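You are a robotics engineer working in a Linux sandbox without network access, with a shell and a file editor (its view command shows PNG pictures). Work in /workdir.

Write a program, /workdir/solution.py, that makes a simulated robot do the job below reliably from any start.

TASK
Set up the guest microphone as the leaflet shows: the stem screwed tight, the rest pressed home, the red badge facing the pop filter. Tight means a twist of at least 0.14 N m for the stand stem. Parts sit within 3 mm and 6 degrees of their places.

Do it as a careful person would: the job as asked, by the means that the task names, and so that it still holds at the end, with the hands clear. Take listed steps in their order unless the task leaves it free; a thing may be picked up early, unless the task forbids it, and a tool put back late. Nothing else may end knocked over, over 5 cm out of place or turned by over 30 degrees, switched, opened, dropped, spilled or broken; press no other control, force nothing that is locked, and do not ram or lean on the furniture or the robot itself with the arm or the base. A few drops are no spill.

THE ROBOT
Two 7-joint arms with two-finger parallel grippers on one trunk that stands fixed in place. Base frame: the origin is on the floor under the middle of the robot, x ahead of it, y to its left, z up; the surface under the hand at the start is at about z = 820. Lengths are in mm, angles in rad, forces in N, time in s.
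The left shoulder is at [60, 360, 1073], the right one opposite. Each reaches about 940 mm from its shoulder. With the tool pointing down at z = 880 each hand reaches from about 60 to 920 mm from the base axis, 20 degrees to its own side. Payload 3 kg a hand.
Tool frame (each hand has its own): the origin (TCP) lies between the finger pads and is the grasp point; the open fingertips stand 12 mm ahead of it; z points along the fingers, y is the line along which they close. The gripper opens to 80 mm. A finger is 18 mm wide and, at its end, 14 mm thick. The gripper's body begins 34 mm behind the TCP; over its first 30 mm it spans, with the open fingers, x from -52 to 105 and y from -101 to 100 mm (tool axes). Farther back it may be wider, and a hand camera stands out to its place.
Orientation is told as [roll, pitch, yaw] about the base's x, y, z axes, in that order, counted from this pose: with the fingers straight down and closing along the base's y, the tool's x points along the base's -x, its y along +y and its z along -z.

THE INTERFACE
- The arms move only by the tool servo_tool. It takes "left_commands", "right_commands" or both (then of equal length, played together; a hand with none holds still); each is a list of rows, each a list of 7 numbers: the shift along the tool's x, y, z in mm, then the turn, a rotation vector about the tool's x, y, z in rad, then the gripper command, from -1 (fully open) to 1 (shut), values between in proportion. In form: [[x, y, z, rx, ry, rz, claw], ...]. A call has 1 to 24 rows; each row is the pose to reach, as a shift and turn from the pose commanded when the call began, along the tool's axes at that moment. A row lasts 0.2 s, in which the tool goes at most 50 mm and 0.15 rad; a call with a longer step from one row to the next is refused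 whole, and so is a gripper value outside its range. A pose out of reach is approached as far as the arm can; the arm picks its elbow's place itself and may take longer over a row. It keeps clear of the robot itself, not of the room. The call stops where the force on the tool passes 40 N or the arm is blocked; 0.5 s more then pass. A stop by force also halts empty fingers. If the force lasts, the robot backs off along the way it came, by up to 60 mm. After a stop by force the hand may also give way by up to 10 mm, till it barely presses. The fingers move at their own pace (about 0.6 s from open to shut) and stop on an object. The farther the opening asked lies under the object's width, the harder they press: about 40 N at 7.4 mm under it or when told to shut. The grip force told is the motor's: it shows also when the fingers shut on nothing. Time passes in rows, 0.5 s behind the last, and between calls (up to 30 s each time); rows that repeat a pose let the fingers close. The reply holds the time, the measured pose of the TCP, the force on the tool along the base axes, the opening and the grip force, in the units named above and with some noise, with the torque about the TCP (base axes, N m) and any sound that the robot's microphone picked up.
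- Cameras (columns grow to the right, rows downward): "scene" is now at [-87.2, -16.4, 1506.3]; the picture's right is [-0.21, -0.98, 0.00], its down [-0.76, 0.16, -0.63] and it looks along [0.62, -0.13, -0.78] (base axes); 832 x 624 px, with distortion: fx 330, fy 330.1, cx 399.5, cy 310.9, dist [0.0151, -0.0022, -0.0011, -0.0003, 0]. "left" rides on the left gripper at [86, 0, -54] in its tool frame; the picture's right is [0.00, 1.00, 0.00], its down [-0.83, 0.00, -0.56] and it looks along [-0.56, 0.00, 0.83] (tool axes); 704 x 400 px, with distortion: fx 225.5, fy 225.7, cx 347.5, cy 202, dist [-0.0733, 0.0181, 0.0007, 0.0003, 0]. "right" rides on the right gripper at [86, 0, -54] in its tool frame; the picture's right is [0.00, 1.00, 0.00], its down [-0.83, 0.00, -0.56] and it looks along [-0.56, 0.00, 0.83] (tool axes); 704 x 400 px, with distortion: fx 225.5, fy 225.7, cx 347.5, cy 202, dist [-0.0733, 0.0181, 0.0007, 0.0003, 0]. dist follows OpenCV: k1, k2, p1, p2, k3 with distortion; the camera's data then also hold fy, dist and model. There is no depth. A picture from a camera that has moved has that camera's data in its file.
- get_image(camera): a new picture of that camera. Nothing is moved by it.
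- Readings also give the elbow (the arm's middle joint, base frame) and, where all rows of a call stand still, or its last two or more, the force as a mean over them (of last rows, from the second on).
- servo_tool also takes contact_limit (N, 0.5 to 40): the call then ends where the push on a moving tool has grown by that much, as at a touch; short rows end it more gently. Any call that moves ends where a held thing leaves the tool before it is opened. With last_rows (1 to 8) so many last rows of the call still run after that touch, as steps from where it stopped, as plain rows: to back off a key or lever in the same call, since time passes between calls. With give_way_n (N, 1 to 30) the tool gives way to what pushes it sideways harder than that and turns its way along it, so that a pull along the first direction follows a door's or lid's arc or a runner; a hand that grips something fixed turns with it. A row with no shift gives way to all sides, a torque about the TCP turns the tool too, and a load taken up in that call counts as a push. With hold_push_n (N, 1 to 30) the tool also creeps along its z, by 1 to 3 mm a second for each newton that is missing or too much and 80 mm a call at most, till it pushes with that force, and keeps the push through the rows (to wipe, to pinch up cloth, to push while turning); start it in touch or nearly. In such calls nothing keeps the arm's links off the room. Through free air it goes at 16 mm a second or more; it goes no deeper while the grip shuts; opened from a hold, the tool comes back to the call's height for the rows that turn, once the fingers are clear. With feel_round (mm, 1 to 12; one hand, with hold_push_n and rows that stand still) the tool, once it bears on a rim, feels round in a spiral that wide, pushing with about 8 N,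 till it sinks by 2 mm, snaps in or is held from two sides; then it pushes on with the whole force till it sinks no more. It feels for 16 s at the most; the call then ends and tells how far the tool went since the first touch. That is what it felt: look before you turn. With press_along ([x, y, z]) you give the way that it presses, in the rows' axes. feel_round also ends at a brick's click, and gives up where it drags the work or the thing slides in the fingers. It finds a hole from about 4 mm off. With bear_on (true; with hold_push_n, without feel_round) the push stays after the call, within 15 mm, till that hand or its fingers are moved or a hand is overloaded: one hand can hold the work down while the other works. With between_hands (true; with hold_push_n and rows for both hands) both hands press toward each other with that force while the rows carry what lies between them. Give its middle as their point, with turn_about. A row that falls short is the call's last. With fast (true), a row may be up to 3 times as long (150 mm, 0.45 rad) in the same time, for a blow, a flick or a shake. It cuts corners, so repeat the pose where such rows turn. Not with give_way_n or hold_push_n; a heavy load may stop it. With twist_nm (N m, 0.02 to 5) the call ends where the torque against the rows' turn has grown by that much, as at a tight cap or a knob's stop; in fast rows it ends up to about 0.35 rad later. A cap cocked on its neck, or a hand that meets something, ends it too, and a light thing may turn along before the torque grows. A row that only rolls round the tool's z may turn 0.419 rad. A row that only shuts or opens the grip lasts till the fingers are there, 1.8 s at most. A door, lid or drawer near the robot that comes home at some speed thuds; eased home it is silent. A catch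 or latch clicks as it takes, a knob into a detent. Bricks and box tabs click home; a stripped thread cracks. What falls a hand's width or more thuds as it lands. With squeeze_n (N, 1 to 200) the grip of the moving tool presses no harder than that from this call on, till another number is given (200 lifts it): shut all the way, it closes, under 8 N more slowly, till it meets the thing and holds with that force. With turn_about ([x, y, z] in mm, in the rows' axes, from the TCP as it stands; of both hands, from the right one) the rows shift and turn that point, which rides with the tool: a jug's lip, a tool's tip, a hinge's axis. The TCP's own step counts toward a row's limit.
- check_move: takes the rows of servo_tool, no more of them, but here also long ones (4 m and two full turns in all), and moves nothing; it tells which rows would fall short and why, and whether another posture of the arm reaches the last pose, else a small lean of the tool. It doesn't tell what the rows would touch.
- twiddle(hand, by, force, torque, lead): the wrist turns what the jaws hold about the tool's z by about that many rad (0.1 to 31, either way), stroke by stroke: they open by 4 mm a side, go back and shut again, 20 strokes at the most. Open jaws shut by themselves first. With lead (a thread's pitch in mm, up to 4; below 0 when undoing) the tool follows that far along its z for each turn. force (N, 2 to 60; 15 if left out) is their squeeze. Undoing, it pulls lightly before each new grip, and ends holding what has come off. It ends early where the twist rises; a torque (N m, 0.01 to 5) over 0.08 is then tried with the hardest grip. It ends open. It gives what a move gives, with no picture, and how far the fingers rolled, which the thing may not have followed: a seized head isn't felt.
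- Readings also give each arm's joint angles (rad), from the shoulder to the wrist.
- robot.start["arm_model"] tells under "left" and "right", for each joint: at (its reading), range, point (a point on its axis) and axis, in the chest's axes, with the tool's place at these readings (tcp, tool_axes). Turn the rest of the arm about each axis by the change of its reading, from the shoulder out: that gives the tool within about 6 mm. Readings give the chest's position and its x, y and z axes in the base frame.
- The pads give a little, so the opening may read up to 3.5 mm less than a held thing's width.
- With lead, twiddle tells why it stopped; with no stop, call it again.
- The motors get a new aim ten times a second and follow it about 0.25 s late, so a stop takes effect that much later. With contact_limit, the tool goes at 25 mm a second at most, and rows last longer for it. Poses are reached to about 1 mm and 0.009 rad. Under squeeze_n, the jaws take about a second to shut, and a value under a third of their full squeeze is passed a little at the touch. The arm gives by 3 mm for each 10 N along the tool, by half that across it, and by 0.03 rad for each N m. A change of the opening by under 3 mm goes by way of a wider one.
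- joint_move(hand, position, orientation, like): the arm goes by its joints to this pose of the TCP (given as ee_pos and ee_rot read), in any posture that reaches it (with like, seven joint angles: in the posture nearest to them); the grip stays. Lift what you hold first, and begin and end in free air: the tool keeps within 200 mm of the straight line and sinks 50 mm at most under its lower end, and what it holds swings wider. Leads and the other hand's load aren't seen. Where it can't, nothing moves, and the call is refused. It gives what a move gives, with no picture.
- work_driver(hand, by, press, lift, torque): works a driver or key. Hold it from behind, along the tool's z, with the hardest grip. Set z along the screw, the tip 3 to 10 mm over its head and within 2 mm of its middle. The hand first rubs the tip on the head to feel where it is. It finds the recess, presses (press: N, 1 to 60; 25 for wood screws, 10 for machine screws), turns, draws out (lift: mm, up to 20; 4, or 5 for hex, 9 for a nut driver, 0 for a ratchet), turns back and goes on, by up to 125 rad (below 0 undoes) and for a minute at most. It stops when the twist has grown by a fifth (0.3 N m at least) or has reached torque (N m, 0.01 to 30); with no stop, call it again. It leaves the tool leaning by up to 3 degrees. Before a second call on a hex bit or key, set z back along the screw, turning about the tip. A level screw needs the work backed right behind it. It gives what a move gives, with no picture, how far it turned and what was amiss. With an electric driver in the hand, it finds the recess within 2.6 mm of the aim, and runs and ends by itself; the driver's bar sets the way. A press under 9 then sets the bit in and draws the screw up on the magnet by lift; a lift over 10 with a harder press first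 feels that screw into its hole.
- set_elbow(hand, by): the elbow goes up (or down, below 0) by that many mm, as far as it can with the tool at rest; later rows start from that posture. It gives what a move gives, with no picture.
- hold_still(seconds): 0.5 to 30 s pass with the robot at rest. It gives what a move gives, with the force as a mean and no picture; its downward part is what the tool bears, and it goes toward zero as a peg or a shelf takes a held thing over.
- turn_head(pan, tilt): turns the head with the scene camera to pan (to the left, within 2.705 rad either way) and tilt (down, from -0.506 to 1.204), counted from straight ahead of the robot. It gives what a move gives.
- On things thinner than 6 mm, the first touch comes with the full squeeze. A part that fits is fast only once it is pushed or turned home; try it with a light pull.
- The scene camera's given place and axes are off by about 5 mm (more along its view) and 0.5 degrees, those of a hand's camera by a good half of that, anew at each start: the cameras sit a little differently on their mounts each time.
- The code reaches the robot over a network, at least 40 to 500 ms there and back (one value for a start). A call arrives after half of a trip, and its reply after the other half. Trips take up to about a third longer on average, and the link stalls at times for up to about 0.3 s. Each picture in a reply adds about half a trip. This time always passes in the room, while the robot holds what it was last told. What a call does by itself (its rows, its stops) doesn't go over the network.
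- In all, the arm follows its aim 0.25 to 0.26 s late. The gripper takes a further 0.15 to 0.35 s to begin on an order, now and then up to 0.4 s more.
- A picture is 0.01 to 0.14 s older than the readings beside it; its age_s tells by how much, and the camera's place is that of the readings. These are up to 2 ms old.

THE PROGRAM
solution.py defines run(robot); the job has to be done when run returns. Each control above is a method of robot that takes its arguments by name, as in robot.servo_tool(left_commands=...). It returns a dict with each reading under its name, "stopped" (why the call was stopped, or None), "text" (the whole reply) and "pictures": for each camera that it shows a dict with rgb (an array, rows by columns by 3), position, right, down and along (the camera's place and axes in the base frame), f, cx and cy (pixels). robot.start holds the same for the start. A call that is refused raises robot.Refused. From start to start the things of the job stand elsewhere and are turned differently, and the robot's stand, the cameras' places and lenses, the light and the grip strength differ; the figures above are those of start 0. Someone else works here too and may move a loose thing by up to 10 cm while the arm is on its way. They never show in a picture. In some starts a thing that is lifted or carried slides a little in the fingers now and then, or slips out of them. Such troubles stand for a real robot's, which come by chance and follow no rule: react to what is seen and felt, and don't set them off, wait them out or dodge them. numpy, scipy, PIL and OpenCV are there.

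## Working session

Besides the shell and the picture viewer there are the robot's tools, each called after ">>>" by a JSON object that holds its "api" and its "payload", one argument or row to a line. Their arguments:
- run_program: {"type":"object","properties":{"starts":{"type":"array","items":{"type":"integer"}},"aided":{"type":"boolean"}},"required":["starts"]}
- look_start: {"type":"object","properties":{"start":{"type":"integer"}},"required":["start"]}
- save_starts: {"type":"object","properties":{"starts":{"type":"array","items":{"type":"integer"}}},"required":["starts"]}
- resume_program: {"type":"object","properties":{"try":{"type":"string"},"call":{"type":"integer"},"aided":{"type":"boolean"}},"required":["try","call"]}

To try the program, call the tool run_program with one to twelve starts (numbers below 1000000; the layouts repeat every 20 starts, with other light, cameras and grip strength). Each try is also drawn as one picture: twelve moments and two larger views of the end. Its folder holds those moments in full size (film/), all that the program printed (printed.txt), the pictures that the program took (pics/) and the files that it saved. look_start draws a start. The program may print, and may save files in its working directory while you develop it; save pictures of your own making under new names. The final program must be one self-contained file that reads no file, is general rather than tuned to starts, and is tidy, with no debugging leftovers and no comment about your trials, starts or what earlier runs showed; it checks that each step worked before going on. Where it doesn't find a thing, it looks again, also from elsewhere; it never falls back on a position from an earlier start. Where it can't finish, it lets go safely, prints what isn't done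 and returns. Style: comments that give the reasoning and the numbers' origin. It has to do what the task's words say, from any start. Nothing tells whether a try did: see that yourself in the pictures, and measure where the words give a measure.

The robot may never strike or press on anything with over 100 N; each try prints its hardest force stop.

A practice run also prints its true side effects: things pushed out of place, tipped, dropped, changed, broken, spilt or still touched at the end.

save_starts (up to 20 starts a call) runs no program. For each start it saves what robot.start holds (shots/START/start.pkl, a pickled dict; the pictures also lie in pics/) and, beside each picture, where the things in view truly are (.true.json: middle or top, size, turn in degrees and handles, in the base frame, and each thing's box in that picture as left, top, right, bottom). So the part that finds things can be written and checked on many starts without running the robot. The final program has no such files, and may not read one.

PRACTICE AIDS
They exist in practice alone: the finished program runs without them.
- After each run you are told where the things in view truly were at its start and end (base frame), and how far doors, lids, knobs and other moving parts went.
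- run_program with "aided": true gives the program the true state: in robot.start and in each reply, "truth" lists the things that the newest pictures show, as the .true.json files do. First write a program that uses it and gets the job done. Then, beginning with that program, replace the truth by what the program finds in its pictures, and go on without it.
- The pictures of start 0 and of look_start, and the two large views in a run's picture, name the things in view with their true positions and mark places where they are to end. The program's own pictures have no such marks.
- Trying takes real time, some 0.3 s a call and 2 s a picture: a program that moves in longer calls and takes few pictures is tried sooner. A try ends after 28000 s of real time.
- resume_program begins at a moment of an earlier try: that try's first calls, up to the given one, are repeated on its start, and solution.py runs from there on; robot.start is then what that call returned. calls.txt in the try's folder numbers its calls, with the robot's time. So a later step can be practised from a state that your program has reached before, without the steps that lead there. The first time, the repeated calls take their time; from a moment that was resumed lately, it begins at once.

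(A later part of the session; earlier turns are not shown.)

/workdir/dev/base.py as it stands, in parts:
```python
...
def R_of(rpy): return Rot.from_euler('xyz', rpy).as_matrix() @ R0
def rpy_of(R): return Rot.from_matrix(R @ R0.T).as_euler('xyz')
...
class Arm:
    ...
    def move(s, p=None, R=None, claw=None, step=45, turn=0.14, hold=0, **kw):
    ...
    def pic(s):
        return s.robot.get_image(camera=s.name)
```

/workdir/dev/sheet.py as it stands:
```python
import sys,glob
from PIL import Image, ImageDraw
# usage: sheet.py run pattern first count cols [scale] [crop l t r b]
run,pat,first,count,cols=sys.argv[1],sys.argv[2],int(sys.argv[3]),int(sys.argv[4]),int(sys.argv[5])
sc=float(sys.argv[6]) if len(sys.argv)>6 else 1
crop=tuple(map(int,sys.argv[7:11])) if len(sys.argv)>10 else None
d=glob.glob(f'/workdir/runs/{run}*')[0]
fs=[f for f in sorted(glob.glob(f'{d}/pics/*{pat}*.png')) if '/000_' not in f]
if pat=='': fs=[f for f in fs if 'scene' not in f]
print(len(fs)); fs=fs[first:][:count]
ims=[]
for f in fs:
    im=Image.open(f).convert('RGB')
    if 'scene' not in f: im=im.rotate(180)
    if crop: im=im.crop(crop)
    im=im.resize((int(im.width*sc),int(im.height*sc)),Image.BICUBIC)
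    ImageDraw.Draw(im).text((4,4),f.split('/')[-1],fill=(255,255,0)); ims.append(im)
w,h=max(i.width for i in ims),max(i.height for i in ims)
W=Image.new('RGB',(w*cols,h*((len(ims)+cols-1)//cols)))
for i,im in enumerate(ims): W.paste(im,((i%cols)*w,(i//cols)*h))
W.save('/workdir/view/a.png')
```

View /workdir/view/a.png

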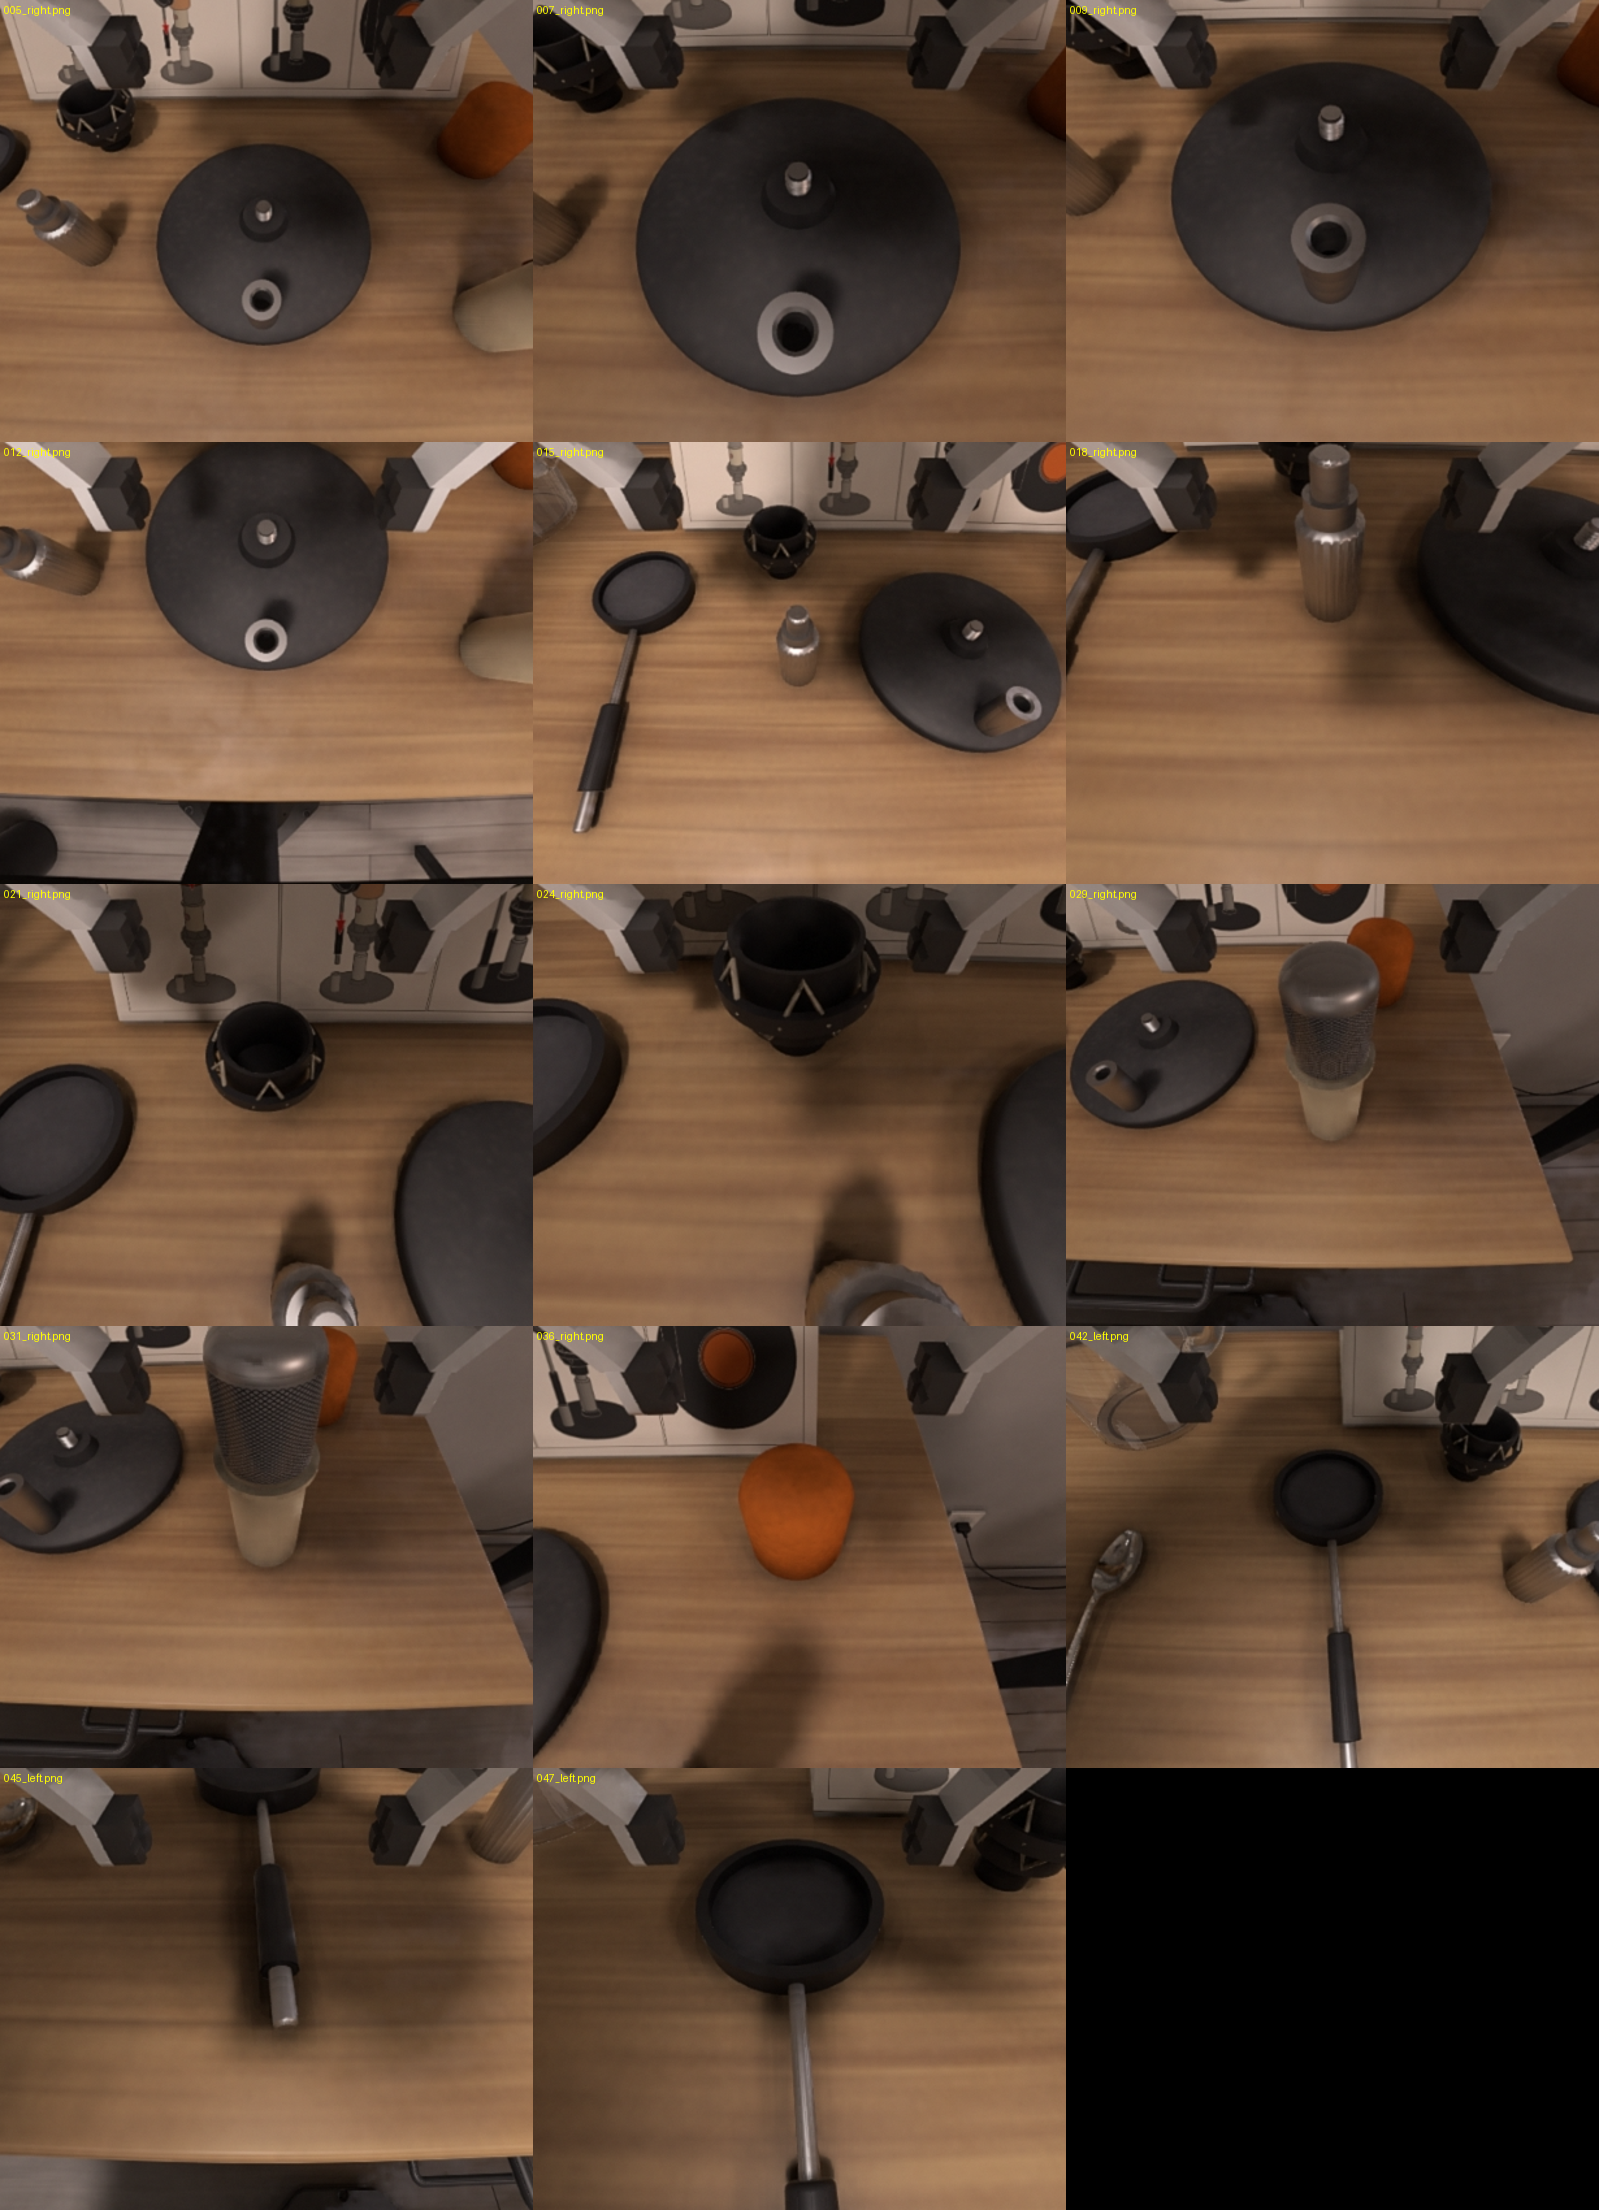

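```bash
cd /workdir; python3 -c "
from PIL import Image, ImageDraw
W=Image.new('RGB',(4*400,4*250))
for i,s in enumerate(range(4,20)):
    im=Image.open(f'shots/{s}/pics/000_scene.png').crop((250,175,570,375)).resize((400,250),Image.BICUBIC)
    ImageDraw.Draw(im).text((4,4),str(s),fill=(255,255,0))
    W.paste(im,((i%4)*400,(i//4)*250))
W.save('view/a.png')
"; python3 -c "
import pickle,numpy as np
np.set_printoptions(precision=2,suppress=True,linewidth=200)
import sys; sys.path.insert(0,'/workdir/dev')
from base import *
for s in range(0,20,2):
    d=pickle.load(open(f'/workdir/shots/{s}/start.pkl','rb'))
    for h in ['left','right']:
        p=d['pictures'][h]; R=R_of(d[h+'_ee_rot'])
        print(s,h,R.T@(p['position']-d[h+'_ee_pos']), (R.T@p['along'])*100, (R.T@p['right'])*100,p['f'],p['cx'],p['cy'],p['rgb'].shape,p['dist'][:2])
    p=d['pictures']['scene']; print('     ',p['f'],p['cx'],p['cy'],p['rgb'].shape)
"
```

```text
0 left [ 86.9  -0.2 -54.6] [-56.31   0.07  82.64] [  0.03 100.    -0.06] 225.5 347.5 202.0 (400, 704, 3) [-0.07  0.02]
0 right [ 88.1  -1.3 -54.5] [-56.32   0.04  82.63] [  0.01 100.    -0.05] 225.5 347.5 202.0 (400, 704, 3) [-0.07  0.02]
      330.0 399.5 310.9 (624, 832, 3)
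2 left [ 85.7   0.8 -54.5] [-56.25   0.05  82.68] [ -0.04 100.    -0.09] 225.5 347.5 202.0 (400, 704, 3) [-0.07  0.02]
2 right [ 86.    1.5 -54.4] [-56.23   0.04  82.69] [ -0.05 100.    -0.08] 225.5 347.5 202.0 (400, 704, 3) [-0.07  0.02]
      432.8 399.5 310.9 (624, 832, 3)
4 left [ 86.6   0.7 -54.5] [-56.13   0.04  82.76] [  0.   100.    -0.04] 225.5 347.5 202.0 (400, 704, 3) [-0.07  0.02]
4 right [ 87.5   0.9 -54.4] [-56.13  -0.01  82.76] [ -0.01 100.     0.  ] 225.5 347.5 202.0 (400, 704, 3) [-0.07  0.02]
      338.2 399.5 310.9 (624, 832, 3)
6 left [ 85.5   0.4 -54.2] [-56.25   0.09  82.68] [  0.06 100.    -0.06] 225.5 347.5 202.0 (400, 704, 3) [-0.07  0.02]
6 right [ 84.8   1.4 -54.5] [-56.25   0.11  82.69] [  0.06 100.    -0.09] 225.5 347.5 202.0 (400, 704, 3) [-0.07  0.02]
      318.8 399.5 310.9 (624, 832, 3)
8 left [ 85.5   0.3 -54.9] [-56.24  -0.03  82.68] [ -0.09 100.    -0.02] 225.5 347.5 202.0 (400, 704, 3) [-0.07  0.02]
8 right [ 84.8   0.7 -54.6] [-56.25  -0.02  82.68] [ -0.08 100.    -0.03] 225.5 347.5 202.0 (400, 704, 3) [-0.07  0.02]
      330.0 399.5 310.9 (624, 832, 3)
10 left [ 86.1  -0.7 -54.5] [-56.23   0.04  82.69] [  0.04 100.    -0.03] 225.5 347.5 202.0 (400, 704, 3) [-0.07  0.02]
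10 right [ 85.4  -1.5 -54.7] [-56.23   0.06  82.69] [  0.02 100.    -0.05] 225.5 347.5 202.0 (400, 704, 3) [-0.07  0.02]
      415.2 399.5 310.9 (624, 832, 3)
12 left [ 86.8  -0.2 -54.5] [-56.27  -0.03  82.66] [  0.   100.     0.04] 225.5 347.5 202.0 (400, 704, 3) [-0.07  0.02]
12 right [ 87.5  -0.7 -54.5] [-56.26  -0.03  82.67] [  0.01 100.     0.04] 225.5 347.5 202.0 (400, 704, 3) [-0.07  0.02]
      428.7 399.5 310.9 (624, 832, 3)
14 left [ 85.8   0.4 -54.5] [-56.12  -0.04  82.76] [  0.02 100.     0.07] 225.5 347.5 202.0 (400, 704, 3) [-0.07  0.02]
14 right [ 85.6   1.3 -54.3] [-56.13  -0.04  82.76] [  0.03 100.     0.07] 225.5 347.5 202.0 (400, 704, 3) [-0.07  0.02]
      424.6 399.5 310.9 (624, 832, 3)
16 left [ 85.6  -0.7 -54.6] [-56.2   -0.07  82.71] [ -0.11 100.     0.01] 225.5 347.5 202.0 (400, 704, 3) [-0.07  0.02]
16 right [ 84.6  -1.  -54.3] [-56.21  -0.13  82.71] [ -0.14 100.     0.06] 225.5 347.5 202.0 (400, 704, 3) [-0.07  0.02]
      345.1 399.5 310.9 (624, 832, 3)
18 left [ 85.8   0.7 -54.8] [-56.09  -0.09  82.79] [ -0.07 100.     0.06] 225.5 347.5 202.0 (400, 704, 3) [-0.07  0.02]
18 right [ 85.7   1.5 -54.5] [-56.06  -0.11  82.81] [ -0.1  100.     0.07] 225.5 347.5 202.0 (400, 704, 3) [-0.07  0.02]
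      413.1 399.5 310.9 (624, 832, 3)
```

View /workdir/view/a.png

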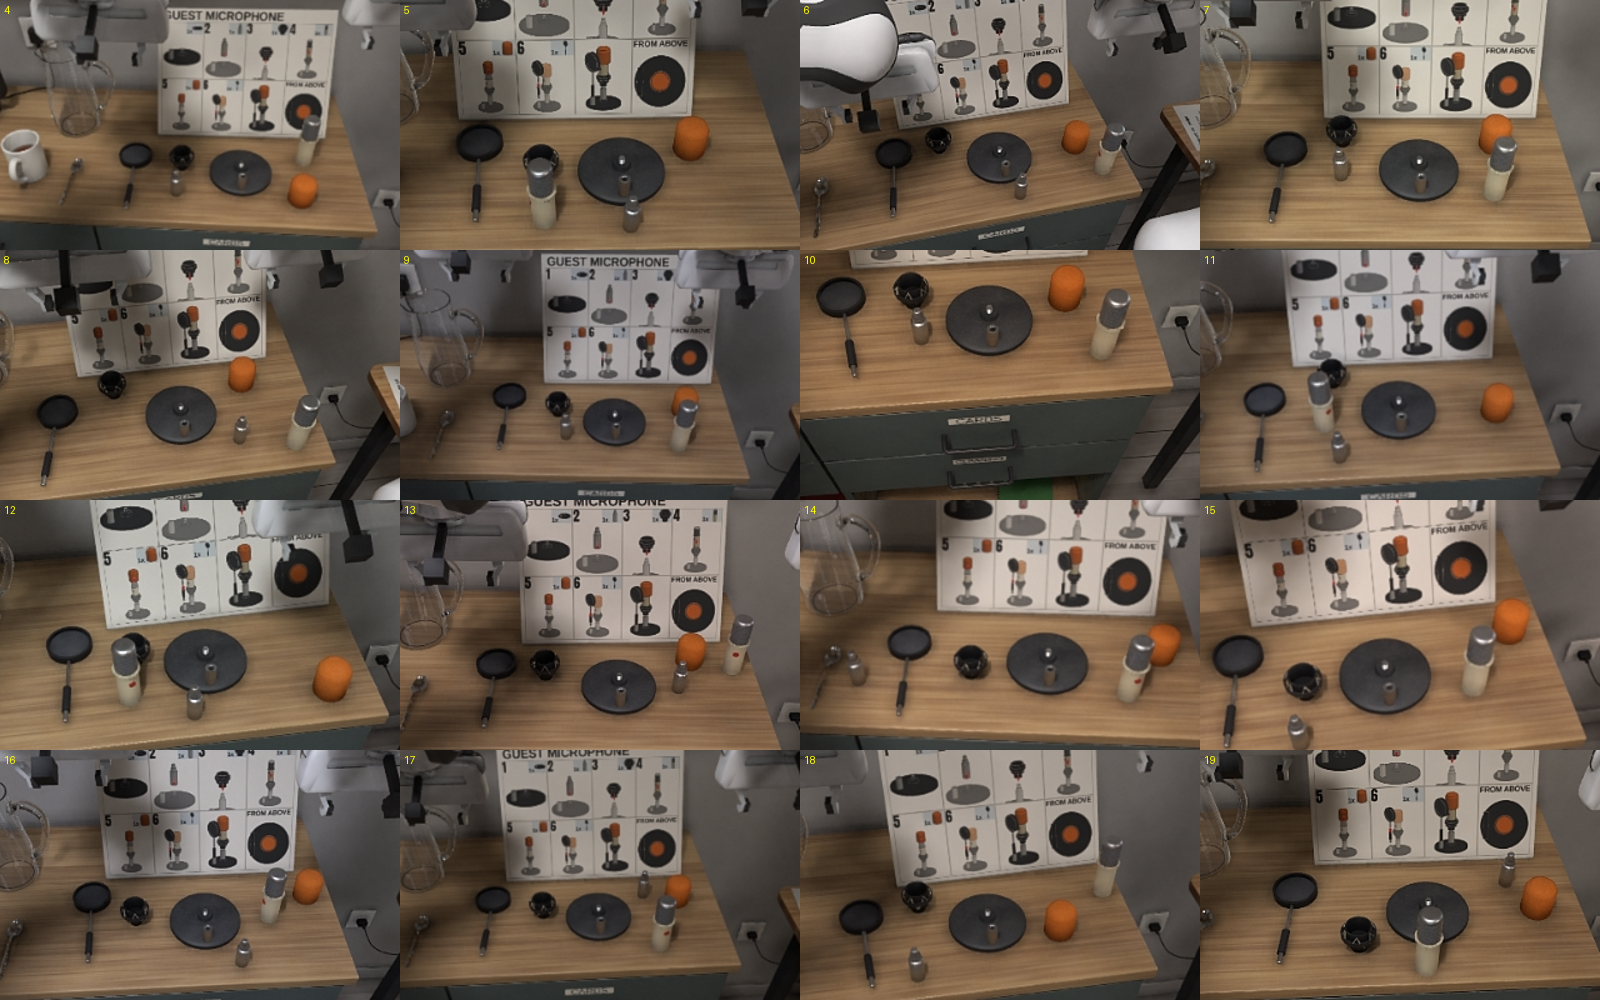

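```bash
cd /workdir; cat > dev/e3.py <<'EOF'
import pickle
def run(robot):
    L, Rr = Arm(robot,'left'), Arm(robot,'right')
    log=[]
    L.move([400,380,1150])
    Rr.move([450,-100,1050])
    def shot(A,p,rpy,tag):
        A.move(p,R_of(rpy),hold=2); r=A.pic(); print(tag, p, rpy, A.mp, rpy_of(A.mR).round(3), A.last[A.name+'_joint angles'])
        log.append((tag,A.name,A.mp,A.mR,r['pictures'][A.name]))
    for yaw in (0,-1.2,-2.0,1.2,2.0):
        Rr.move([470,-65,1000]); shot(Rr,[470,-65,990],[0,0,yaw],'foot')
    shot(Rr,[470,-65,990],[0,0,0],'foot')
    shot(Rr,[470,-65,900],[0,0,0],'foot')
    Rr.move([400,-65,1000])
    shot(Rr,[380,-65,915],[0,-0.97,0],'foot')
    shot(Rr,[400,51,915],[0,-0.97,0],'stem')
    Rr.move([400,51,1020])
    Rr.move([520,110,1020],R_of([0,-0.97,-0.0]))
    shot(Rr,[520,110,930],[0,-0.97,0],'mount')
    Rr.move([520,110,1020])
    Rr.move([360,-200,1020])
    shot(Rr,[360,-200,930],[0,-0.97,0],'mic')
    Rr.move([360,-200,1020])
    Rr.move([490,-270,1020])
    shot(Rr,[490,-275,915],[0,-0.97,0],'hood')
    Rr.move([490,-270,1020])
    Rr.move([400,-350,1100],R_of([0,0,0]))
    L.move([459,175,1100])
    for yaw in (0,1.5,-1.5):
        shot(L,[459,175,1000],[0,0,yaw],'filter')
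    shot(L,[480,175,930],[0,0.4,0],'filter')
    L.move([459,175,1100],R_of([0,0,0]))
    robot.get_image(camera='scene')
    pickle.dump(log,open('log.pkl','wb'))
EOF
cat dev/base.py dev/e3.py > solution.py
```

```text
(no output)
```

>>> {"api": "run_program", "payload": {
  "starts": [3]
}}

```text
start 3: the program ran to its end; ended at 83 s after 52 calls; force stops 2, the hardest at 40 N; side effects: none; picture: runs/006_start3/film.png
truly, at the start (base frame, mm): guest microphone middle [410.0, -200.0, 884.0], turned 90.0 degrees; stand stem middle [455.0, 51.0, 855.0], turned -125.0 degrees; shock mount middle [555.0, 67.0, 845.0], turned -85.0 degrees; foam hood middle [540.0, -240.0, 851.0], turned 121.0 degrees; pop filter middle [459.0, 175.0, 827.0], turned -86.0 degrees; tumbler middle [700.0, 100.0, 1368.0], turned -90.0 degrees; leaflet middle [702.0, -42.0, 953.0], turned -90.0 degrees; succulent middle [710.0, -130.0, 1374.0], turned -90.0 degrees; microphone foot middle [470.0, -65.0, 845.0], turned -90.0 degrees; water jug middle [630.0, 330.0, 925.0], turned -90.0 degrees; teaspoon middle [420.0, 320.0, 827.0], turned -5.0 degrees; mug middle [430.0, 420.0, 867.0], turned 180.0 degrees
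truly, at the end (base frame, mm): guest microphone middle [416.0, -277.0, 841.0], turned -16.0 degrees; stand stem middle [455.0, 51.0, 855.0], turned -125.0 degrees; shock mount middle [555.0, 67.0, 845.0], turned -85.0 degrees; foam hood middle [533.0, -205.0, 851.0], turned 153.0 degrees; pop filter middle [459.0, 175.0, 827.0], turned -86.0 degrees; water jug middle [630.0, 330.0, 925.0], turned -90.0 degrees; teaspoon middle [420.0, 320.0, 827.0], turned -5.0 degrees; mug middle [315.0, -560.0, 867.0], turned 110.0 degrees; mug middle [430.0, 420.0, 867.0], turned 180.0 degrees; tumbler middle [700.0, 200.0, 1368.0], turned -90.0 degrees; tumbler middle [700.0, 100.0, 1368.0], turned -90.0 degrees; microphone foot middle [470.0, -65.0, 845.0], turned -90.0 degrees; leaflet middle [702.0, -42.0, 953.0], turned -90.0 degrees; script sheet middle [455.0, -620.0, 820.0], its own corners [[369.0, -715.0, 820.0], [515.0, -733.0, 821.0], [541.0, -525.0, 820.0], [394.0, -507.0, 820.0]], 100% lying open; mug middle [730.0, 370.0, 1369.0], turned 140.0 degrees; coaster middle [305.0, -675.0, 823.0], turned -73.0 degrees
truly, parts that move: kettle lid turns from 0 (shut) to 82 (open) degrees: -0 at the start, -0 to -0 on the way, -0 at the end; kettle switch turns from 0 (shut) to 14 (open) degrees: 0 at the start, 0 to 0 on the way, 0 at the end; cards drawer slides from 0 (shut) to 300 (open) mm: 0 at the start, 0 to 0 on the way, 0 at the end; cleaning drawer slides from 0 (shut) to 300 (open) mm: 0 at the start, 0 to 0 on the way, 0 at the end; spray bottle trigger turns from 0 (shut) to 20 (open) degrees: -0 at the start, -0 to -0 on the way, -0 at the end; stationery drawer slides from 0 (shut) to 300 (open) mm: 0 at the start, 0 to 0 on the way, 0 at the end
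foot [470, -65, 990] [0, 0, 0] [470.8 -66.4 990.9] [0. 0. 0.] [0.307, -0.026, 0.314, 2.321, 0.01, 0.846, 0.613]
foot [470, -65, 990] [0, 0, -1.2] [470.5 -65.1 990.8] [-0.002 -0.004 -1.196] [0.288, -0.023, 0.335, 2.318, 0.005, 0.848, 1.815]
foot [470, -65, 990] [0, 0, -2.0] [470.  -64.2 989.6] [-0.000e+00 -2.000e-03 -2.002e+00] [-1.044, -1.087, 1.428, 2.224, 1.098, 1.388, 1.887]
foot [470, -65, 990] [0, 0, 1.2] [470.1 -68.  998.9] [-0.003  0.    -2.327] [-1.218, -1.721, 1.204, 2.189, 1.482, 1.958, 2.07]
foot [470, -65, 990] [0, 0, 2.0] [470.1 -66.6 998.8] [ 0.     0.005 -1.529] [-1.11, -1.384, 1.328, 2.203, 1.281, 1.653, 1.323]
foot [470, -65, 990] [0, 0, 0] [470.9 -69.1 998.8] [-5.00e-03  2.00e-03 -2.33e+00] [-1.223, -1.723, 1.204, 2.19, 1.485, 1.96, 2.072]
foot [470, -65, 900] [0, 0, 0] [470.6 -70.9 928.5] [-0.007  0.    -2.322] [-1.15, -1.723, 1.374, 2.251, 1.569, 1.826, 2.075]
foot [380, -65, 915] [0, -0.97, 0] [481.1 -64.2 933.5] [-0.011 -0.136 -2.301] [-1.246, -1.712, 1.349, 2.103, 1.464, 1.909, 2.075]
stem [400, 51, 915] [0, -0.97, 0] [ 558.7 -153.4  918.3] [-0.014 -0.136 -2.298] [-1.47, -1.459, 1.503, 2.035, 1.318, 1.642, 1.927]
STOP right stopped in row 4 (right hand): the force on the tool passed its limit at 40 N (the readings are from after the stop); the commanded pose is now the measured one [ 535.1 -266.8  850.2] [-2.5 -0.6  4.2]
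mount [520, 110, 930] [0, -0.97, 0] [ 535.1 -266.8  850.2] [-0.016 -0.136 -2.3  ] [-1.524, -1.415, 1.656, 2.253, 1.367, 1.438, 1.7]
mic [360, -200, 930] [0, -0.97, 0] [ 368.5 -373.4  907.8] [ 0.269 -0.429 -1.513] [-0.777, -1.468, 1.66, 3.032, 1.494, 0.976, 0.843]
STOP right stopped in row 4 (right hand): the force on the tool passed its limit at 40 N (the readings are from after the stop); the commanded pose is now the measured one [ 373.7 -339.7  837.5] [-1.2 -0.8  1.7]
hood [490, -275, 915] [0, -0.97, 0] [ 373.7 -339.7  837.5] [ 0.262 -0.44  -1.514] [-0.808, -1.419, 1.939, 2.929, 1.684, 0.876, 0.949]
filter [459, 175, 1000] [0, 0, 0] [ 461.2  176.6 1000.2] [0. 0. 0.] [0.281, -0.227, 0.147, 2.517, 0.044, 0.848, 0.396]
filter [459, 175, 1000] [0, 0, 1.5] [459.2 176.1 999.7] [ 0.002 -0.003  1.496] [0.112, -0.237, 0.319, 2.52, 0.094, 0.852, 1.855]
filter [459, 175, 1000] [0, 0, -1.5] [ 458.9  176.6 1000.2] [-0.003  0.    -1.497] [0.429, -0.227, 0.002, 2.52, 0.003, 0.852, -1.07]
filter [480, 175, 930] [0, 0.4, 0] [479.9 176.1 930.7] [0.002 0.4   0.   ] [0.342, 0.141, 0.021, 2.234, 0.148, 1.147, 0.278]
```

```bash
cd /workdir; ls runs/006_start3; python3 -c "
import pickle,numpy as np
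np.set_printoptions(precision=2,suppress=True,linewidth=200)
log=pickle.load(open('runs/006_start3/log.pkl','rb'))
for tag,h,p,R,c in log:
    print(tag,h,p,R.T@(c['position']-p),100*R.T@c['along'],100*R.T@c['right'])
"; python3 -c "
from PIL import Image, ImageDraw
W=Image.new('RGB',(4*400,4*130))
for i in range(16):
    s=i//2; h=['left','right'][i%2]
    im=Image.open(f'shots/{s}/pics/000_{h}.png').rotate(180).crop((200,55,500,152)).resize((400,130),Image.BICUBIC)
    d=ImageDraw.Draw(im); d.text((180,4),str(s)+h,fill=(255,255,0)); d.line((0,95,400,95),fill=(0,255,0)); d.line((90,0,90,130),fill=(0,255,0));d.line((325,0,325,130),fill=(0,255,0))
    W.paste(im,((i%4)*400,(i//4)*130))
W.save('view/a.png')
"
```

```text
calls.txt
film
film.png
log.pkl
pics
printed.txt
solution.py
foot right [470.8 -66.4 990.9] [ 85.8  -1.7 -54.7] [-56.29  -0.02  82.65] [  0.12 100.     0.1 ]
foot right [470.5 -65.1 990.8] [ 84.59  -0.17 -54.44] [-56.28   0.2   82.66] [ 0.2  99.99 -0.11]
foot right [470.  -64.2 989.6] [ 84.82   1.32 -54.67] [-56.28   0.15  82.67] [  0.14 100.    -0.09]
foot right [470.1 -68.  998.9] [ 85.27   1.34 -54.4 ] [-56.31   0.23  82.64] [  0.2  100.    -0.14]
foot right [470.1 -66.6 998.8] [ 84.63   0.53 -54.48] [-56.36   0.16  82.6 ] [ 0.16 99.99 -0.09]
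foot right [470.9 -69.1 998.8] [ 85.65   1.55 -54.34] [-56.23   0.03  82.69] [  0.16 100.     0.07]
foot right [470.6 -70.9 928.5] [ 85.77   1.21 -54.51] [-56.23   0.29  82.69] [  0.26 100.    -0.17]
foot right [481.1 -64.2 933.5] [ 85.39   1.23 -54.3 ] [-56.2    0.31  82.71] [  0.22 100.    -0.23]
stem right [ 558.7 -153.4  918.3] [ 85.6    1.56 -54.23] [-56.31   0.14  82.63] [  0.04 100.    -0.16]
mount right [ 535.1 -266.8  850.2] [ 85.56   1.34 -54.03] [-56.25   0.22  82.69] [ 0.02 99.99 -0.26]
mic right [ 368.5 -373.4  907.8] [ 84.71   0.7  -53.46] [-56.29  -0.1   82.65] [ -0.04 100.01   0.1 ]
hood right [ 373.7 -339.7  837.5] [ 84.69   0.29 -53.67] [-56.24   0.22  82.68] [  0.11 100.    -0.19]
filter left [ 461.2  176.6 1000.2] [ 86.4  -0.5 -54.6] [-56.3   -0.01  82.64] [  0.09 100.     0.07]
filter left [459.2 176.1 999.7] [ 86.87   0.   -54.36] [-56.16  -0.1   82.75] [  0.05 100.     0.15]
filter left [ 458.9  176.6 1000.2] [ 85.62   0.05 -54.4 ] [-56.35   0.09  82.61] [  0.18 100.01  -0.  ]
filter left [479.9 176.1 930.7] [ 86.41  -0.89 -54.67] [-56.34  -0.13  82.62] [  0.07 100.     0.21]
```

View /workdir/view/a.png

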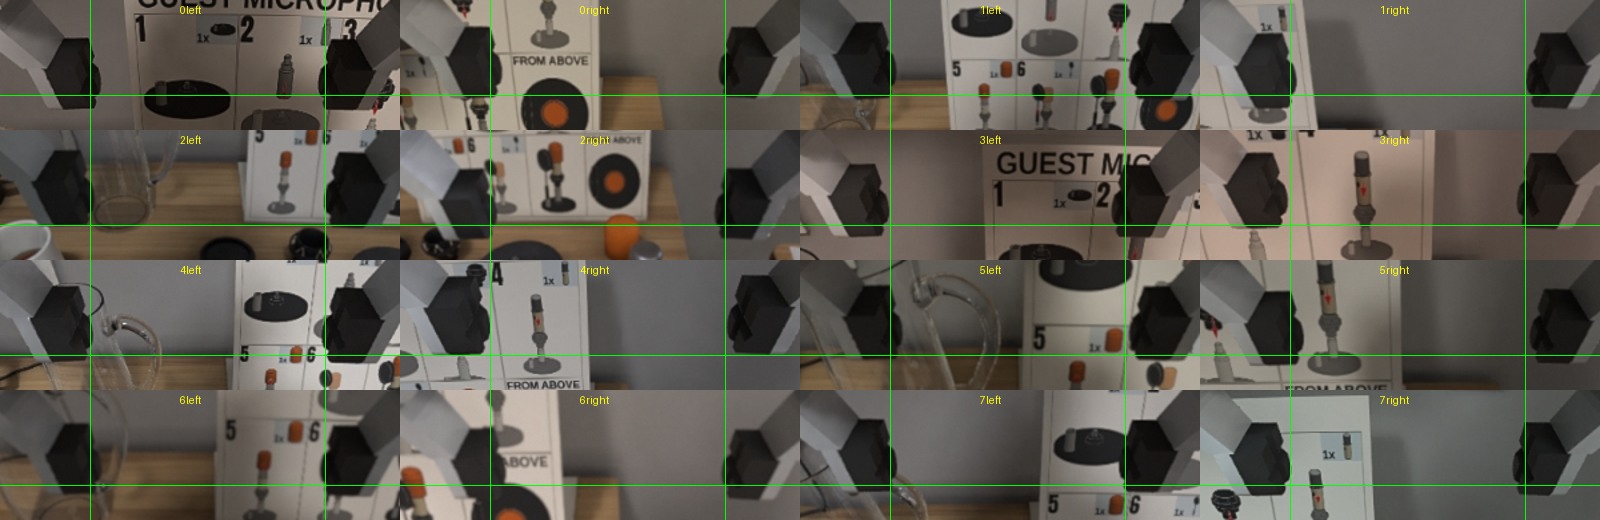

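```bash
cd /workdir; cat > dev/base.py <<'EOF'
import numpy as np, cv2, math, json, pickle
from scipy.spatial.transform import Rotation as Rot
np.set_printoptions(precision=2, suppress=True, linewidth=200)
R0 = np.diag([-1.0, 1.0, -1.0])
def R_of(rpy): return Rot.from_euler('xyz', rpy).as_matrix() @ R0
def rpy_of(R): return Rot.from_matrix(R @ R0.T).as_euler('xyz')
def rotv(v): return Rot.from_rotvec(v).as_matrix()
def logr(R): return Rot.from_matrix(R).as_rotvec()
def claw_for(w): return float(np.clip(1 - w/40.0, -1, 1))
class Arm:
    def __init__(s, robot, name):
        s.robot, s.name = robot, name
        s.sign = 1 if name == 'right' else -1
        s.read(robot.start)
        s.claw = claw_for(s.width) if robot.start[name+'_gripper_force'] < 3 else 1.0
    def read(s, r):
        s.last = r
        s.p = np.array(r[s.name+'_ee_pos'], float); s.R = R_of(r[s.name+'_ee_rot'])
        s.width = r[s.name+'_grip_width']; s.F = np.array(r[s.name+'_ft_force']); s.T=np.array(r[s.name+'_ft_torque'])
        s.q = np.array(r[s.name+'_joint angles'])
        return r
    def servo(s, rows, **kw):
        return s.read(s.robot.servo_tool(**{s.name+'_commands': [[float(x) for x in row] for row in rows]}, **kw))
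    def rows(s, p, R, step, turn):
        d = s.R.T @ (p - s.p); rel = s.R.T @ R
        tw = math.atan2(rel[1,0]-rel[0,1], rel[0,0]+rel[1,1]); sw = logr(rel @ rotv([0,0,-tw]))
        if abs(tw) > 0.8:
            tw = min((tw, tw-2*np.pi, tw+2*np.pi), key=lambda a: abs(s.q[6]+s.sign*a+0.785))
        n = max(1, math.ceil(np.linalg.norm(d)/step), math.ceil((np.linalg.norm(sw)+abs(tw))/turn))
        return [[*(d*t), *logr(rotv(sw*t) @ rotv([0,0,tw*t])), s.claw] for t in np.arange(1, n+1)/n]
    def move(s, p=None, R=None, claw=None, step=45, turn=0.14, hold=0, fine=0, **kw):
        p = s.p.copy() if p is None else np.array(p, float); R = s.R.copy() if R is None else R
        if claw is not None: s.claw = claw
        for k in range(6):
            rows = s.rows(p, R, step, turn); whole = len(rows) <= 20
            r = s.servo(rows[:20] + [rows[-1]]*hold*whole, **kw)
            if r['stopped']:
                print('STOP', s.name, r['stopped'], s.p, s.F); return r
            if whole: break
        if np.linalg.norm(s.p-p) > 10 and not kw: raise RuntimeError('short '+r['text'])
        for k in range(fine):
            if np.linalg.norm(s.p-p) < 0.3 and np.linalg.norm(logr(s.R.T@R)) < 0.003: break
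            r = s.servo(s.rows(p, R, step, turn))
        return r
    def grip(s, w, **kw):
        s.claw = claw_for(w); return s.servo([[0,0,0,0,0,0,s.claw]], **kw)
    def pic(s):
        return s.robot.get_image(camera=s.name)['pictures'][s.name]
    def brief(s, tag=''):
        t = s.last['text'].split('\n'); k=[i for i,l in enumerate(t) if l.startswith('time:')][0]
        extra=[l for l in t[k:] if not l.startswith(('left_','right_','chest','head','time')) and 'joints allow' not in l]
        print(tag, 't=%.1f'%s.last['time'], s.p, 'rpy', np.degrees(rpy_of(s.R)), 'w', s.width, 'g', s.last[s.name+'_gripper_force'], 'F', s.F, 'T', s.T, '|', ' '.join(t[:k]+extra))
EOF
cat > dev/e3.py <<'EOF'
def run(robot):
    L, Rr = Arm(robot,'left'), Arm(robot,'right')
    log=[]
    L.move([400,380,1150])
    Rr.move([450,-100,1050])
    def shot(A,p,rpy,tag):
        A.move(p,R_of(rpy),fine=2); r=A.pic(); print(tag, p, rpy, A.p, rpy_of(A.R), A.q)
        log.append((tag,A.name,A.p,A.R,r)); pickle.dump(log,open('log.pkl','wb'))
    for yaw in (0,-1.2,1.2,2.2,3.14):
        shot(Rr,[470,-65,990],[0,0,yaw],'foot')
    shot(Rr,[470,-65,990],[0,0,0],'foot')
    shot(Rr,[470,-65,900],[0,0,0],'foot')
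    Rr.move([400,-65,1000])
    r=robot.check_move(right_commands=[[float(x) for x in Rr.rows(np.array([380,-65,915.]),R_of([0,-0.97,0]),1000,10)[0]]]); print(r)
    r=robot.check_move(right_commands=[[-700.,0,0,0,0,0,-1]]); print(r)
    Rr.move([380,-65,1000],R_of([0,-0.97,0]))
    shot(Rr,[380,-50,915],[0,-0.97,0],'foot')
    shot(Rr,[400,51,915],[0,-0.97,0],'stem')
    Rr.move([400,51,1020])
    Rr.move([520,130,1020],R_of([0,-0.97,-0.0]))
    shot(Rr,[520,130,950],[0,-0.97,0],'mount')
    Rr.move([520,130,1020])
    Rr.move([360,-200,1020])
    shot(Rr,[360,-200,930],[0,-0.97,0],'mic')
    Rr.move([360,-200,1040])
    Rr.move([400,-350,1100],R_of([0,0,0]))
    L.move([459,175,1100])
    for yaw in (0,1.2,-1.5,-3.1):
        shot(L,[459,175,1000],[0,0,yaw],'filter')
    L.move([459,175,1000],R_of([0,0,0]))
    shot(L,[480,175,930],[0,0.4,0],'filter')
    L.move([459,175,1100],R_of([0,0,0]))
    robot.get_image(camera='scene')
EOF
cat dev/base.py dev/e3.py > solution.py
```

```text
(no output)
```

>>> {"api": "run_program", "payload": {
  "starts": [3],
  "aided": true
}}

```text
start 3: the program crashed; ended at 80 s after 57 calls; force stops 0; side effects: none; picture: runs/007_start3/film.png
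truly, at the start (base frame, mm): guest microphone middle [410.0, -200.0, 884.0], turned 90.0 degrees; stand stem middle [455.0, 51.0, 855.0], turned -125.0 degrees; shock mount middle [555.0, 67.0, 845.0], turned -85.0 degrees; foam hood middle [540.0, -240.0, 851.0], turned 121.0 degrees; pop filter middle [459.0, 175.0, 827.0], turned -86.0 degrees; tumbler middle [700.0, 100.0, 1368.0], turned -90.0 degrees; leaflet middle [702.0, -42.0, 953.0], turned -90.0 degrees; succulent middle [710.0, -130.0, 1374.0], turned -90.0 degrees; microphone foot middle [470.0, -65.0, 845.0], turned -90.0 degrees; water jug middle [630.0, 330.0, 925.0], turned -90.0 degrees; teaspoon middle [420.0, 320.0, 827.0], turned -5.0 degrees; mug middle [430.0, 420.0, 867.0], turned 180.0 degrees
truly, at the end (base frame, mm): guest microphone middle [410.0, -200.0, 884.0], turned 90.0 degrees; stand stem middle [455.0, 51.0, 855.0], turned -125.0 degrees; shock mount middle [555.0, 67.0, 845.0], turned -85.0 degrees; foam hood middle [540.0, -240.0, 851.0], turned 121.0 degrees; pop filter middle [459.0, 175.0, 827.0], turned -86.0 degrees; mug middle [430.0, 420.0, 867.0], turned 180.0 degrees; microphone foot middle [470.0, -65.0, 845.0], turned -90.0 degrees; spray bottle trigger middle [222.0, -545.0, 1045.0], turned to -0.0 degrees (shut 0.0, open 20.0); teaspoon middle [420.0, 320.0, 827.0], turned -5.0 degrees; water jug middle [630.0, 330.0, 925.0], turned -90.0 degrees; spray bottle middle [185.0, -545.0, 955.0], turned 180.0 degrees; mug middle [315.0, -560.0, 867.0], turned 110.0 degrees; mug middle [730.0, 370.0, 1369.0], turned 140.0 degrees; kettle lid middle [661.0, 664.0, 1035.0], turned to -0.0 degrees (shut 0.0, open 82.0); mug middle [685.0, 555.0, 1369.0], turned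 -110.0 degrees; tumbler middle [700.0, 200.0, 1368.0], turned -90.0 degrees
truly, parts that move: kettle lid turns from 0 (shut) to 82 (open) degrees: -0 at the start, -0 to -0 on the way, -0 at the end; kettle switch turns from 0 (shut) to 14 (open) degrees: 0 at the start, 0 to 0 on the way, 0 at the end; cards drawer slides from 0 (shut) to 300 (open) mm: 0 at the start, 0 to 0 on the way, 0 at the end; cleaning drawer slides from 0 (shut) to 300 (open) mm: 0 at the start, 0 to 0 on the way, 0 at the end; spray bottle trigger turns from 0 (shut) to 20 (open) degrees: -0 at the start, -0 to -0 on the way, -0 at the end
 'moves': 'turns', 'axis': [0.5, -0.87, 0.0], 'pivot': [597.0, 632.0, 858.0], 'now': 0.0, 'shut_open': [0.0, 14.0]}, {'name': 'kettle', 'centre': [660.0, 636.0, 934.0], 'size': [219.0, 156.0, 196.0], 'yaw': -90.0, 'tilt': 0, 'foot_top_z': [836.0, 1032.0], 'handles': [[660.0, 543.0, 949.0]]}, {'name': 'kettle base plug', 'centre': [808.0, 480.0, 980.0], 'size': [36.0, 40.0, 43.0], 'yaw': -90.0, 'tilt': 90, 'foot_top_z': [960.0, 1000.0]}], 'pictures': {}}
foot [380, -50, 915] [0, -0.97, 0] [379.9 -49.9 914.9] [-0.   -0.97  0.  ] [-0.57 -1.    1.61  2.83 -0.52 -0.18  1.82]
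stem [400, 51, 915] [0, -0.97, 0] [400.1  51.6 913.8] [-0.   -0.97  0.  ] [-0.71 -0.95  1.77  2.54 -0.36  0.02  1.71]
mount [520, 130, 950] [0, -0.97, 0] [520.9 129.6 950.8] [-0.   -0.96  0.  ] [-1.16 -0.9   1.94  2.1  -0.36  0.14  1.52]
mic [360, -200, 930] [0, -0.97, 0] [ 359.1 -200.9  931.2] [-0.01 -0.97  0.01] [-0.28 -1.29  1.94  2.98  2.25  0.28 -0.42]
Traceback (most recent call last):
  File "solution.py", line 78, in run
    Rr.move([400,-350,1100],R_of([0,0,0]))
    ~~~~~~~^^^^^^^^^^^^^^^^^^^^^^^^^^^^^^^
  File "solution.py", line 40, in move
    if np.linalg.norm(s.p-p) > 10 and not kw: raise RuntimeError('short '+r['text'])
                                              ^^^^^^^^^^^^^^^^^^^^^^^^^^^^^^^^^^^^^^
RuntimeError: short time: 80.2
left_ee_pos: [399.9, 380.5, 1150.0]
left_ee_rot: [0.0, 0.0, 0.0]
left_ft_force: [0.3, 0.0, 0.7]
left_ft_torque: [0.02, 0.01, -0.02]
left_grip_width: 80.0
left_gripper_force: 0.0
left_joint angles: [0.138, -0.709, -0.157, 2.508, -0.105, 1.337, 0.042]
left_elbow: [-82.0, 391.4, 1367.7]
right_ee_pos: [374.7, -259.6, 1064.7]
right_ee_rot: [-0.007, -0.592, 0.007]
right_ft_force: [-0.5, 0.1, 0.0]
right_ft_torque: [0.02, -0.05, -0.02]
right_grip_width: 79.9
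right_gripper_force: 0.1
right_joint angles: [0.361, -0.496, 0.192, 2.583, 2.745, -0.571, -2.307]
right_elbow: [-18.0, -371.7, 1390.6]
right hand out of reach, approached as far as the arm can: row 3 (row 3: joint 6 at its end (1 is at the shoulder); short by 6.0 mm and 0.035 rad)
right joints allow a turn about the tool's z of: [4.363, -1.396]
chest position: [0.2, -0.1, 1073.0]
chest axes: [[1.0, 0.0001, 0.0], [-0.0001, 1.0, 0.0001], [0.0, -0.0001, 1.0]]
head pan, tilt: [-0.017, 0.88]
```

```bash
cd /workdir; grep -a "stopped" runs/007_start3/printed.txt | sed "s/'truth'.*//" | cut -c1-700; python3 dev/sheet.py 007 '' 7 4 2 2 160 60 560 400
```

```text
{'stopped': None, 'text': 'every row is in reach', 'every row is in reach': '', 
{'stopped': None, 'text': 'right hand would fall short: row 1 (row 1: the arm is stretched; short by 303.0 mm and 0.0 rad; no clear posture reaches the last pose from here)', 'right hand would fall short': 'row 1 (row 1: the arm is stretched; short by 303.0 mm and 0.0 rad; no clear posture reaches the last pose from here)', 
11
```

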